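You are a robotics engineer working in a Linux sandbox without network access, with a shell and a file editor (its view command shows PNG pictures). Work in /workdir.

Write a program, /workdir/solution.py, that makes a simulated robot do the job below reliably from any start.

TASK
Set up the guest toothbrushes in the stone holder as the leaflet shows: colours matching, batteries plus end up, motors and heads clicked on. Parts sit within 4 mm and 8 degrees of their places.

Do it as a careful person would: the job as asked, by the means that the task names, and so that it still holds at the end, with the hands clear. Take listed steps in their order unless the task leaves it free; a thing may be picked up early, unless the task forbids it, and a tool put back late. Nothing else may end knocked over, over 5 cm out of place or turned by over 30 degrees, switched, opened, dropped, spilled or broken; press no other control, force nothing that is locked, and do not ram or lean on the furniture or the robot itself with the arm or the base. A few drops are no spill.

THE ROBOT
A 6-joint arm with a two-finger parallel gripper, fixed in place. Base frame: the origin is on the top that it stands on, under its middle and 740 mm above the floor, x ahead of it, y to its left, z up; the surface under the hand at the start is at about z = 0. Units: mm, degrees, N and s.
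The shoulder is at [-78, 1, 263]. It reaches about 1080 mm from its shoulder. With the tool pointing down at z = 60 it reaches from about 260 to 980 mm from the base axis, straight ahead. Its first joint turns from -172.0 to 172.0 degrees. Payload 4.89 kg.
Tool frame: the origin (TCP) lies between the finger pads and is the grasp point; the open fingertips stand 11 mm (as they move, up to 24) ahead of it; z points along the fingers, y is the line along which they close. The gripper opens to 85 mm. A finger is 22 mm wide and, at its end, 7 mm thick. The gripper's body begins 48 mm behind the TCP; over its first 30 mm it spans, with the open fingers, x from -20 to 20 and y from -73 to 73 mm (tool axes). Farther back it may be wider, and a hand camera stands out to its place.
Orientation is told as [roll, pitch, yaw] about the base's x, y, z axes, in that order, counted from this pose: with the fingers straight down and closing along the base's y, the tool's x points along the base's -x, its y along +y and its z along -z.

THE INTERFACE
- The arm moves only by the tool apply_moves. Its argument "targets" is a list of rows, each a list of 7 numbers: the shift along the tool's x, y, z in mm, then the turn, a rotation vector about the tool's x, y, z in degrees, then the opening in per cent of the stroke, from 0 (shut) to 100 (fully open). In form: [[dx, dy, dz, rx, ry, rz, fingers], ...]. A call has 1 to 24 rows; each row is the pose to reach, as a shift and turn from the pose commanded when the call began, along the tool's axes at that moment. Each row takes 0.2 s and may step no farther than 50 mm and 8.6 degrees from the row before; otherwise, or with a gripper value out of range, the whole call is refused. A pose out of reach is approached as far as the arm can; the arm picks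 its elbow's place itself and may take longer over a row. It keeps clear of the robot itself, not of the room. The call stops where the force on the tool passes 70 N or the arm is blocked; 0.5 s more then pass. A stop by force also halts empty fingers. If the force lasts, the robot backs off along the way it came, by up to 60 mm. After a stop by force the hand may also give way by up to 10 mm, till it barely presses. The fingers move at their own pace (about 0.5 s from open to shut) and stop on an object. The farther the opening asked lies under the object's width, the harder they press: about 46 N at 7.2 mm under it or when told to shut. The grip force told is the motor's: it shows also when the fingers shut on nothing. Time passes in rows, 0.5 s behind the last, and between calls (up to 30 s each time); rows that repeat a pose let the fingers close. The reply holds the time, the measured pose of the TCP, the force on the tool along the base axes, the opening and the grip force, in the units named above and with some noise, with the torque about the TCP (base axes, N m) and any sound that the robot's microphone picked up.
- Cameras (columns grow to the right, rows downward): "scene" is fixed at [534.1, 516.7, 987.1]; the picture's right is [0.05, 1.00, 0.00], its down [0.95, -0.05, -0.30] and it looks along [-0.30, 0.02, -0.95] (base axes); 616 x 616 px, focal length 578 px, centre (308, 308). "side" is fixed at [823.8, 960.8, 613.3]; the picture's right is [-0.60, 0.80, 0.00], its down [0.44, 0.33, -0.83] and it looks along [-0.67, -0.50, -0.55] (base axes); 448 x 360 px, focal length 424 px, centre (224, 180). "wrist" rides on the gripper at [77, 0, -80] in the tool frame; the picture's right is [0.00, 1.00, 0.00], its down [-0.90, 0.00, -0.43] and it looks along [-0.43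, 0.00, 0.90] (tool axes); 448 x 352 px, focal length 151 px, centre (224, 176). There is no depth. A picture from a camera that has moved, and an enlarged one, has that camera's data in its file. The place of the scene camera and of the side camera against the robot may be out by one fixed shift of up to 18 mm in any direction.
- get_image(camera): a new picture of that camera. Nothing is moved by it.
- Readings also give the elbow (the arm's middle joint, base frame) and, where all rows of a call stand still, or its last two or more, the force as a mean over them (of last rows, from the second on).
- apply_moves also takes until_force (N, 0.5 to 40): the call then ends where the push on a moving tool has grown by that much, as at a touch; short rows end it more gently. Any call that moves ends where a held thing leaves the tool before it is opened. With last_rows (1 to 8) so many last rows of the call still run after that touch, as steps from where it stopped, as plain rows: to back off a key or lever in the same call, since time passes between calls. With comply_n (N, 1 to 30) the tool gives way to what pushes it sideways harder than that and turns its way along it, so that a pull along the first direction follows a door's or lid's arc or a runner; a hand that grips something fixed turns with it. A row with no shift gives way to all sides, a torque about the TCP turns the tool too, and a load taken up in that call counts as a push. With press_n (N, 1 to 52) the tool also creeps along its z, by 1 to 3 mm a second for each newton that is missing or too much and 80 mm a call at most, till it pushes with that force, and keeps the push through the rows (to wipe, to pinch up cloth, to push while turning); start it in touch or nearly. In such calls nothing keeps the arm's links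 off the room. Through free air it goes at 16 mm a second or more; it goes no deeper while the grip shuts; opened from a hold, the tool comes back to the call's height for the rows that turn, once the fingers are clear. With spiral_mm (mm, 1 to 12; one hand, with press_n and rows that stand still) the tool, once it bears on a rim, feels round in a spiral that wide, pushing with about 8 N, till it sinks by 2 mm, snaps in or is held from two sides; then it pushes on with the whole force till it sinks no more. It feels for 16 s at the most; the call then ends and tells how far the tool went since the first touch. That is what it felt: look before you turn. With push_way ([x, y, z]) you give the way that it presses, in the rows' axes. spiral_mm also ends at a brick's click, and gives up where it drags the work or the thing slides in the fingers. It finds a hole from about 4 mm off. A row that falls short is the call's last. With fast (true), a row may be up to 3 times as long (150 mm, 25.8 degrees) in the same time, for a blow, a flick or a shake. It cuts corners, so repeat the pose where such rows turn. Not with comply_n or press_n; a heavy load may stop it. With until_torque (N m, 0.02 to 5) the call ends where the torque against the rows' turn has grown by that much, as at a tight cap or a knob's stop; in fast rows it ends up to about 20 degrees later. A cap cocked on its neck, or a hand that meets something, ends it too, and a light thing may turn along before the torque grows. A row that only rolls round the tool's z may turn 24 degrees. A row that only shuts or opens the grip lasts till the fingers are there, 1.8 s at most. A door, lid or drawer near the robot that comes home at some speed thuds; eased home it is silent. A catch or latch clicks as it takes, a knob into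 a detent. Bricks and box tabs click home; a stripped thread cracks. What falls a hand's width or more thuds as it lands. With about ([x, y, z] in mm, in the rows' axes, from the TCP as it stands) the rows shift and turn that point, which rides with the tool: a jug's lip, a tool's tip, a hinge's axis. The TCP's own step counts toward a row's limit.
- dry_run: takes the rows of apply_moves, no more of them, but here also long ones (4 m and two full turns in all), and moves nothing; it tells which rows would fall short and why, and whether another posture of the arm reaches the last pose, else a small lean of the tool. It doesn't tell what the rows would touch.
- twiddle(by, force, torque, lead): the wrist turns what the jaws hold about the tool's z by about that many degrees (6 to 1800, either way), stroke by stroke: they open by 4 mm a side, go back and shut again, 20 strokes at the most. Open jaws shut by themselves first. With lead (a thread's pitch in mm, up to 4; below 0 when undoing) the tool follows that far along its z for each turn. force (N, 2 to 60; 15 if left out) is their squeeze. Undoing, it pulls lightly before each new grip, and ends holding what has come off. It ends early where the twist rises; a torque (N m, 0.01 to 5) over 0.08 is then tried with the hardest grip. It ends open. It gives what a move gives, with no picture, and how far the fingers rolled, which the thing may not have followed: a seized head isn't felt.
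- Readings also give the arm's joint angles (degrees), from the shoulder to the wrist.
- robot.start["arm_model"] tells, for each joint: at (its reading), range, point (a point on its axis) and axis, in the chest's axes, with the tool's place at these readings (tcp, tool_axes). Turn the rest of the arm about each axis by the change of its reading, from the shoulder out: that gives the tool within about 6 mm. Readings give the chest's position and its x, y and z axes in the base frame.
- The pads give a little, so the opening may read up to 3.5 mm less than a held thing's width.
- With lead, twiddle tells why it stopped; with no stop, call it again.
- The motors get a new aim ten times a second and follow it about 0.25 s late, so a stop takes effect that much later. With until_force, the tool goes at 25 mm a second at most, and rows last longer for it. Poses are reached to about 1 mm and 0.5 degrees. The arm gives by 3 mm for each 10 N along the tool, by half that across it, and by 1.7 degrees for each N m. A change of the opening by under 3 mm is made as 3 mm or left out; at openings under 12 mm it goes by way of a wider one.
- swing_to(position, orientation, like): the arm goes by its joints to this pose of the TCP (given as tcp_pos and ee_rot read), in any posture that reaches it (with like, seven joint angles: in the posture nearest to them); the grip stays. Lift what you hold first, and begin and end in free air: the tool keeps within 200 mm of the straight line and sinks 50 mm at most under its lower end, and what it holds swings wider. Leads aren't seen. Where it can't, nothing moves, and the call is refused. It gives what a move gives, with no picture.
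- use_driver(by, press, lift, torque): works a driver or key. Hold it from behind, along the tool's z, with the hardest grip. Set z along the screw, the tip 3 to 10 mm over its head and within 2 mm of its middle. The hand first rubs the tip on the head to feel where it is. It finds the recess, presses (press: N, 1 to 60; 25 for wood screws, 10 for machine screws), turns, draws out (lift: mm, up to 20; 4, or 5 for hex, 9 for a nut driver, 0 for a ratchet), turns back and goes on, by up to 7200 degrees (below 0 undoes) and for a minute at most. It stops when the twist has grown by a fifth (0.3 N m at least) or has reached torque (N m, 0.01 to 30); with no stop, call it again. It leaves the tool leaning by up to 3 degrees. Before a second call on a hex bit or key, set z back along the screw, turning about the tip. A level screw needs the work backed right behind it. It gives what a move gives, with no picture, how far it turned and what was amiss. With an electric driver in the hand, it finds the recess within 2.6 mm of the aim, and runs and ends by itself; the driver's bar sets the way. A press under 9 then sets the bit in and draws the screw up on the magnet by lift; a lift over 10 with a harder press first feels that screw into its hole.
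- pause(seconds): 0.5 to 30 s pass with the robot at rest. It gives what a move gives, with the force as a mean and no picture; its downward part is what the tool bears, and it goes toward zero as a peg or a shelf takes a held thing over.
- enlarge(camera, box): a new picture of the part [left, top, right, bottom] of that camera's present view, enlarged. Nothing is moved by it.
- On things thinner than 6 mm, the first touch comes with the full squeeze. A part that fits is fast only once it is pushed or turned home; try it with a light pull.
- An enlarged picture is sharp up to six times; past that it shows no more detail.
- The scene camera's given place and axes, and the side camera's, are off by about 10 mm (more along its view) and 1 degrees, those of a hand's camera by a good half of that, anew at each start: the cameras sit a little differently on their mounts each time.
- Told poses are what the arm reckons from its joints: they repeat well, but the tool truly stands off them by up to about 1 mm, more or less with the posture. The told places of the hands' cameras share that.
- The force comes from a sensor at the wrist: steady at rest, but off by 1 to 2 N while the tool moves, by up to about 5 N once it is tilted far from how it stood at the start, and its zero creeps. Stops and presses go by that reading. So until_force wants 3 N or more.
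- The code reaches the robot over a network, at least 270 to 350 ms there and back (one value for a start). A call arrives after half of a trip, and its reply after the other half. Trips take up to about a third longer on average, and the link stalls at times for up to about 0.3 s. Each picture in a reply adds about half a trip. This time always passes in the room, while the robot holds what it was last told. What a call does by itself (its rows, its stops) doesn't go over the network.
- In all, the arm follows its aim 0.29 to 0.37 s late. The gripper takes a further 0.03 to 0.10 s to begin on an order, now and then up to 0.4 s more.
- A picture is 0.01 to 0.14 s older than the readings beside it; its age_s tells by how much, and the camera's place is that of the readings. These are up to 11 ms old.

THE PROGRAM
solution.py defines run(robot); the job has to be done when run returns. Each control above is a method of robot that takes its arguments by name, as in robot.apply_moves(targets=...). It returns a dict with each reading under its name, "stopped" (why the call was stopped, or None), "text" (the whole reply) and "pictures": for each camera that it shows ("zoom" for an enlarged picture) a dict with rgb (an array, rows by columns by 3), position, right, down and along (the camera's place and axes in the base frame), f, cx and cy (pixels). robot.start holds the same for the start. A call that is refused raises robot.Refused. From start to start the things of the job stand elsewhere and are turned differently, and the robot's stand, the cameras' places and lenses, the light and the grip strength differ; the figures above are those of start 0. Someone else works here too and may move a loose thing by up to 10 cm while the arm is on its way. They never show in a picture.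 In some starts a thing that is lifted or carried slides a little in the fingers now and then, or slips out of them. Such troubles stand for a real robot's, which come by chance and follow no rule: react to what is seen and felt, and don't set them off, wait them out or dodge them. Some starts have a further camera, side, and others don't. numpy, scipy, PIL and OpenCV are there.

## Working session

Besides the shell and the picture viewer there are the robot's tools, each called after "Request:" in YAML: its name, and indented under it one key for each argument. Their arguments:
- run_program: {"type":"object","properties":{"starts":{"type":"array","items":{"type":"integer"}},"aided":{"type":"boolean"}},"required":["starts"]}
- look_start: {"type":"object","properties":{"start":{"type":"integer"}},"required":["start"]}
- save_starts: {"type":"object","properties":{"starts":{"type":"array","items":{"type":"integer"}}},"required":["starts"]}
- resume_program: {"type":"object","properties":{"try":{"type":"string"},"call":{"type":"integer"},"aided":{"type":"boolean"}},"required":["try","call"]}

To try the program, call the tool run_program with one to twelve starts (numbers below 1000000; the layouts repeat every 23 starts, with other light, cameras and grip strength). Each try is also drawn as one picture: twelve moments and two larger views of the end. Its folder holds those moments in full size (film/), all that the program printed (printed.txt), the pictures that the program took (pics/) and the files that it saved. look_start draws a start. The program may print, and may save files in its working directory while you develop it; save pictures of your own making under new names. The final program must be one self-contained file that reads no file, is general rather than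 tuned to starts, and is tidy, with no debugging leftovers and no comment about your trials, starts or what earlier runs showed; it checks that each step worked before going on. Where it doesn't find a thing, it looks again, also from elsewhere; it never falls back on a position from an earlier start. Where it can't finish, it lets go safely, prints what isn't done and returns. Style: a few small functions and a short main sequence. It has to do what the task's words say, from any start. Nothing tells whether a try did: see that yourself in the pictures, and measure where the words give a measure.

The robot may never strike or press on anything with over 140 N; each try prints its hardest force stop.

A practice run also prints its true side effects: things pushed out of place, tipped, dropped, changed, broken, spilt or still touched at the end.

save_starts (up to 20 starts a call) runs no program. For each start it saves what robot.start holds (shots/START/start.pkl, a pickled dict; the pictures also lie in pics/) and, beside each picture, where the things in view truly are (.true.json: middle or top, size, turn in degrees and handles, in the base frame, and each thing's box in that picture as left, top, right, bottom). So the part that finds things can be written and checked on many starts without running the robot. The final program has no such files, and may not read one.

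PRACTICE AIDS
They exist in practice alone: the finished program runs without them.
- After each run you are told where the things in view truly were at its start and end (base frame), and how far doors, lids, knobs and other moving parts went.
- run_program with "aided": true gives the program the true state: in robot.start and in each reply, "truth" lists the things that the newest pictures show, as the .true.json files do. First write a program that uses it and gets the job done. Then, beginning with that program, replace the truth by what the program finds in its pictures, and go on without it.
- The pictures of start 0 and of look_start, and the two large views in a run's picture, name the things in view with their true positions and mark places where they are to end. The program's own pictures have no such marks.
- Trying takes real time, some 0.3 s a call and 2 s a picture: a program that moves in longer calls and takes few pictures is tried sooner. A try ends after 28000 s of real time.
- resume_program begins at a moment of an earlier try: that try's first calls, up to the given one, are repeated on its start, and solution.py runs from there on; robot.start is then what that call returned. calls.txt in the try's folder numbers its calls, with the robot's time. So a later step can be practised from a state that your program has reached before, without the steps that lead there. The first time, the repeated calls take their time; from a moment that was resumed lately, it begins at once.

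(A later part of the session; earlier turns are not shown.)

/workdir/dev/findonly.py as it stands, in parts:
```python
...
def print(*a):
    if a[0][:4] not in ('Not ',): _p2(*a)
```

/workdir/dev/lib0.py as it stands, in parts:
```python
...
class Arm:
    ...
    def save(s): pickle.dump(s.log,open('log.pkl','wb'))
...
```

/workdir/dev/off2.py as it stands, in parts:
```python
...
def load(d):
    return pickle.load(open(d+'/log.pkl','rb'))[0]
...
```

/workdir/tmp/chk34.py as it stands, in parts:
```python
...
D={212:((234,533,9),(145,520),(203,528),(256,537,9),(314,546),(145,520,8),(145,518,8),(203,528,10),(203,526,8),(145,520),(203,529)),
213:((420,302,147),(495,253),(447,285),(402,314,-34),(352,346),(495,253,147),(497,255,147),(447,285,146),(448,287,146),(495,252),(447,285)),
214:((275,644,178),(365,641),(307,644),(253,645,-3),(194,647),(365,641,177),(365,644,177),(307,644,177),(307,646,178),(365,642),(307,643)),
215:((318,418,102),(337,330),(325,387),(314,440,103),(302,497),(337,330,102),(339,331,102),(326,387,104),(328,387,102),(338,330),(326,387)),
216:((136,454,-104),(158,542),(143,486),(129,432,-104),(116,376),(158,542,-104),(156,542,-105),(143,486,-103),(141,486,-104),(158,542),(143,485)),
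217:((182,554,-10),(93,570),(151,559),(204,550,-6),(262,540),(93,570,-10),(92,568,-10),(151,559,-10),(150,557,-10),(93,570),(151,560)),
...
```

```bash
cd /workdir && cat > tmp/chk35.py <<'E'
import numpy as np, glob, json, io, contextlib
with contextlib.redirect_stdout(io.StringIO()): exec(open('tmp/chk34.py').read())
D.update({224:((121,541,-142),(192,597),(147,562),(103,528,37),(58,492),(192,597,-142),(191,599,-143),(147,562,-144),(145,563,-143),(192,596),(147,561)),
225:((402,458,-121),(449,535),(419,485),(390,438,-123),(360,388),(449,535,-121),(447,536,-121),(419,485,-123),(417,486,-120),(449,535),(420,485)),
226:((179,460,82),(167,371),(175,428),(183,482,-98),(190,539),(167,371,81),(169,371,82),(175,428,83),(178,428,82),(167,371),(175,428)),
227:((415,335,-4),(325,342),(383,337),(436,333,-4),(495,328),(325,342,-6),(325,340,-5),(383,337,-3),(383,335,-4),(326,342),(383,338)),
228:((263,453,-99),(278,542),(268,485),(260,430,-100),(251,373),(278,542,-99),(275,542,-99),(268,485,-100),(266,485,-99),(277,542),(268,485)),
229:((196,387,-112),(229,471),(208,416),(188,367,-112),(166,312),(229,471,-110),(227,472,-113),(208,416,-111),(206,417,-113),(229,470),(209,417)),
230:((216,516,83),(206,428),(213,485),(219,538,-96),(226,597),(206,428,83),(208,427,83),(213,485,82),(215,484,83),(206,427),(214,485)),
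231:((391,374,-179),(481,375),(423,375),(368,374,-178),(310,373),(481,375,179),(481,378,-179),(423,375,-180),(423,377,-178),(481,375),(423,375)),
232:((359,417,35),(285,365),(333,399),(376,429,35),(425,463),(285,365,34),(287,363,35),(333,399,36),(335,397,36),(285,365),(334,399)),
233:((253,516,10),(165,500),(222,511),(276,520,-170),(333,530),(165,500,10),(165,498,11),(222,511,11),(223,509,10),(166,500),(222,511)),
234:((222,480,-92),(226,570),(223,512),(221,458,-92),(219,399),(226,570,-92),(224,570,-93),(223,512,-92),(221,512,-93),(226,570),(224,511))})
E=[];Y=[]
for k,(h,*ps) in D.items():
    a=np.radians(h[2]); R=np.array([[np.cos(a),-np.sin(a)],[np.sin(a),np.cos(a)]])
    E.append(max(np.linalg.norm(np.array(p[:2])-h[:2]-R@s) for p,s in zip(ps,S)))
    Y.append(max(abs((p[2]-h[2]+m/2)%m-m/2) for p,m in zip(ps,[0,0,180,0,360,360,360,360]) if m))
print(np.round(E,1),np.round(Y),max(E),max(Y))
from PIL import Image, ImageDraw
M=Image.new('RGB',(6*280,4*280))
for n,k in enumerate(D):
    d=glob.glob(f'runs/03[45]_start{k}')[0]
    im=Image.open(sorted(glob.glob(d+'/film/*.png'))[-1]).convert('RGB')
    c=json.load(open(sorted(glob.glob(d+'/pics/000_scene*.json'))[0]))
    if n==0: print(c, im.size)
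    try:
        p=np.array([*D[k][0][:2],80])-c['position']
        u,v=(np.array([p@c['right'],p@c['down']])/(p@c['along'])*c['f']+(c['cx'],c['cy']))*im.size[0]/(2*c['cx'])
    except Exception as e:
        print(e); break
    r=85*im.size[0]/616
    t=im.crop((u-r,v-r,u+r,v+r)).resize((280,280),Image.LANCZOS); ImageDraw.Draw(t).text((4,4),str(k)); M.paste(t,(n%6*280,n//6*280))
M.save('tmp/ends.png')
E
python tmp/chk35.py; cat runs/03[45]_*/printed.txt | grep -c slipped; grep -l slipped runs/03[45]_*/printed.txt; cat runs/03[45]_*/printed.txt | grep -c "no longer"; cmp solution.py runs/035_start234/solution.py && echo same; grep -il "thud" runs/03[45]_*/calls.txt
```

```text
[1.5 1.1 1.1 1.4 1.8 1.2 2.2 1.1 1.6 1.6 1.7 1.3 1.5 1.6 1.2 1.6 1.3 1.1
 2.  1.1 1.3 1.7 1.3] [1. 1. 1. 2. 1. 4. 2. 2. 2. 2. 1. 2. 2. 2. 1. 2. 1. 2. 1. 2. 1. 1. 1.] 2.2360679774997916 4.0
{'position': [439.7, 652.5, 961.0], 'right': [-0.3937, 0.9192, 0.0], 'down': [0.8756, 0.375, -0.3045], 'along': [-0.2799, -0.1199, -0.9525], 'f': 609.3, 'cx': 308.0, 'cy': 308.0, 'age_s': 0.091} (640, 400)
13
runs/034_start213/printed.txt
runs/034_start217/printed.txt
runs/034_start218/printed.txt
runs/034_start219/printed.txt
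runs/034_start223/printed.txt
runs/035_start232/printed.txt
runs/035_start233/printed.txt
6
same
```

```bash
cd /workdir && python - <<'E'
s=open('tmp/chk35.py').read()
s=s.replace("convert('RGB')","convert('RGB').crop((120,0,520,400))")
open('tmp/chk35.py','w').write(s)
E
python tmp/chk35.py >/dev/null; sed -n 1,30p solution.py
```

```text
"""Sets up the guest toothbrushes in the stone holder as the leaflet shows.

Each thing is a model of coloured convex pieces. It is found by its colours and measured by its
edges, and the same model keeps the hand clear of it. Poses are 4 x 4 arrays; units are mm,
degrees and N.
"""
from dataclasses import dataclass, field
from itertools import product

import cv2
import numpy as np
from numpy.linalg import inv, norm
from scipy.spatial.transform import Rotation


class Trouble(Exception):
    """A step did not work out, and may be tried again."""


class Failure(Exception):
    """The job cannot go on."""


# ------------------------------------------------------------------------------------ geometry

UP, FRONT = np.array([0., 0., 1.]), np.array([0., -1., 0.])


def pose(place=(0, 0, 0), turn=(0, 0, 0)):
    """Poses from places and rotation vectors."""
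```

View /workdir/tmp/ends.png

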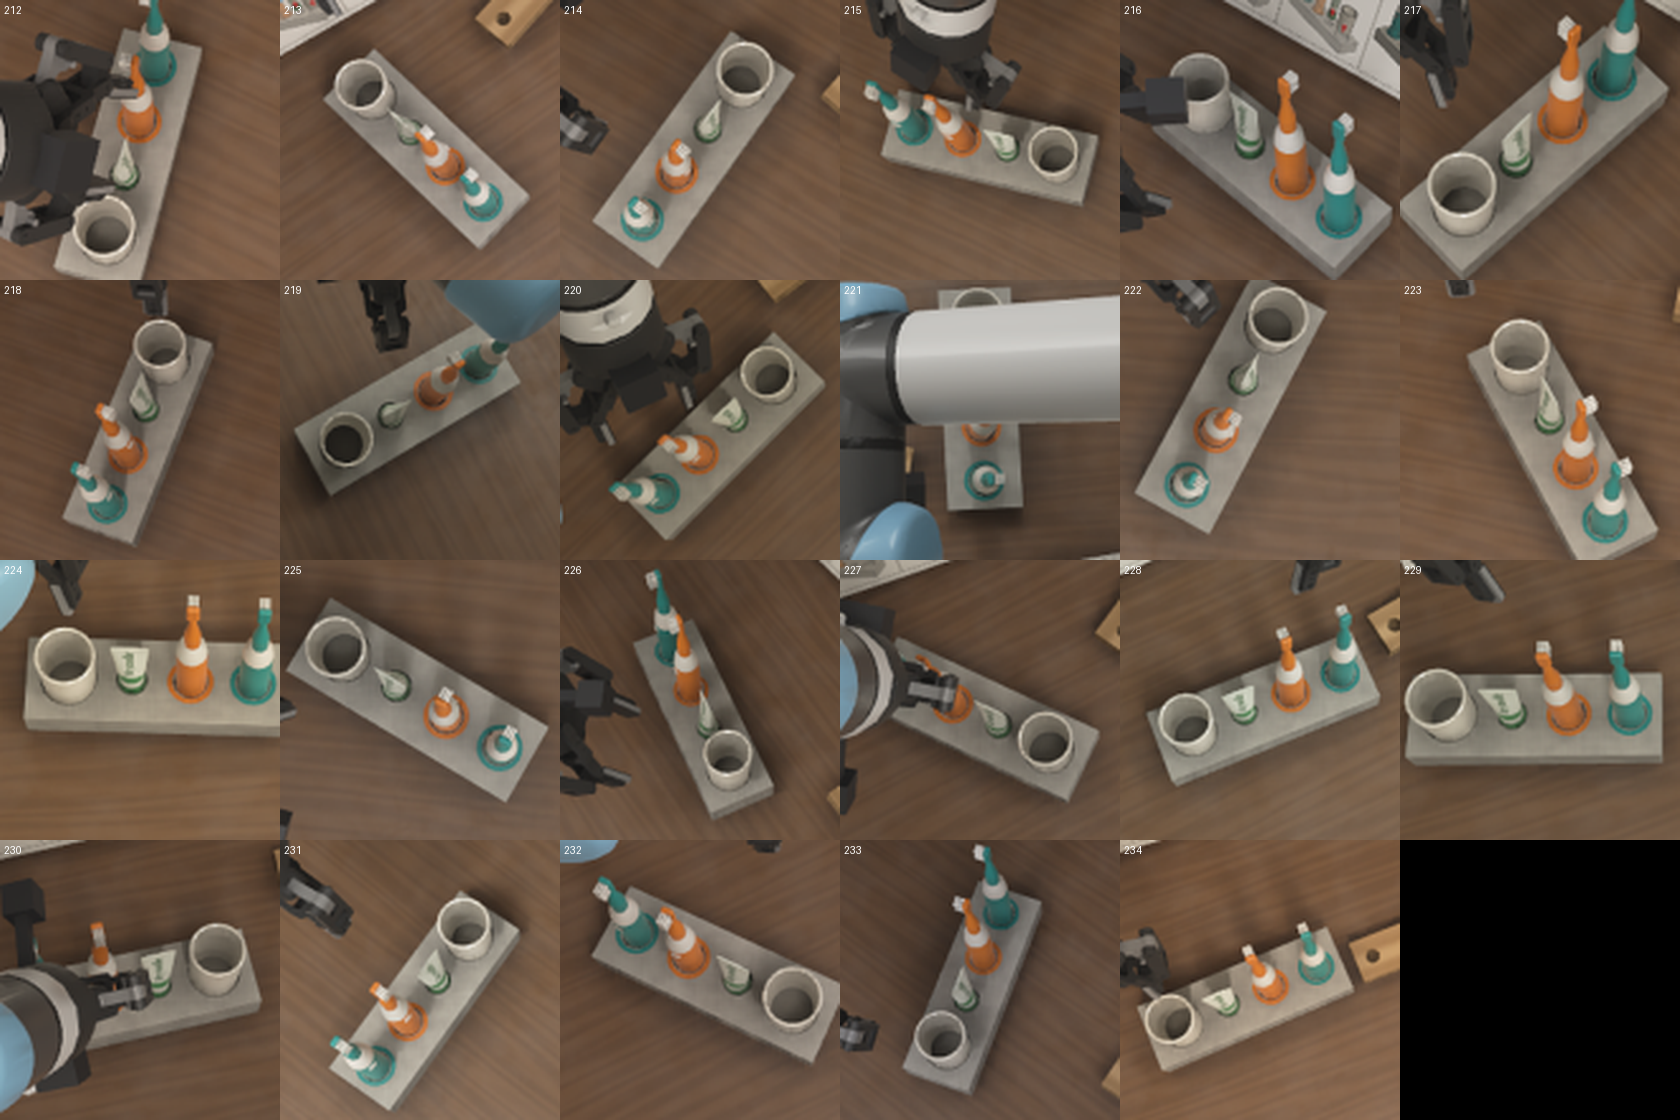

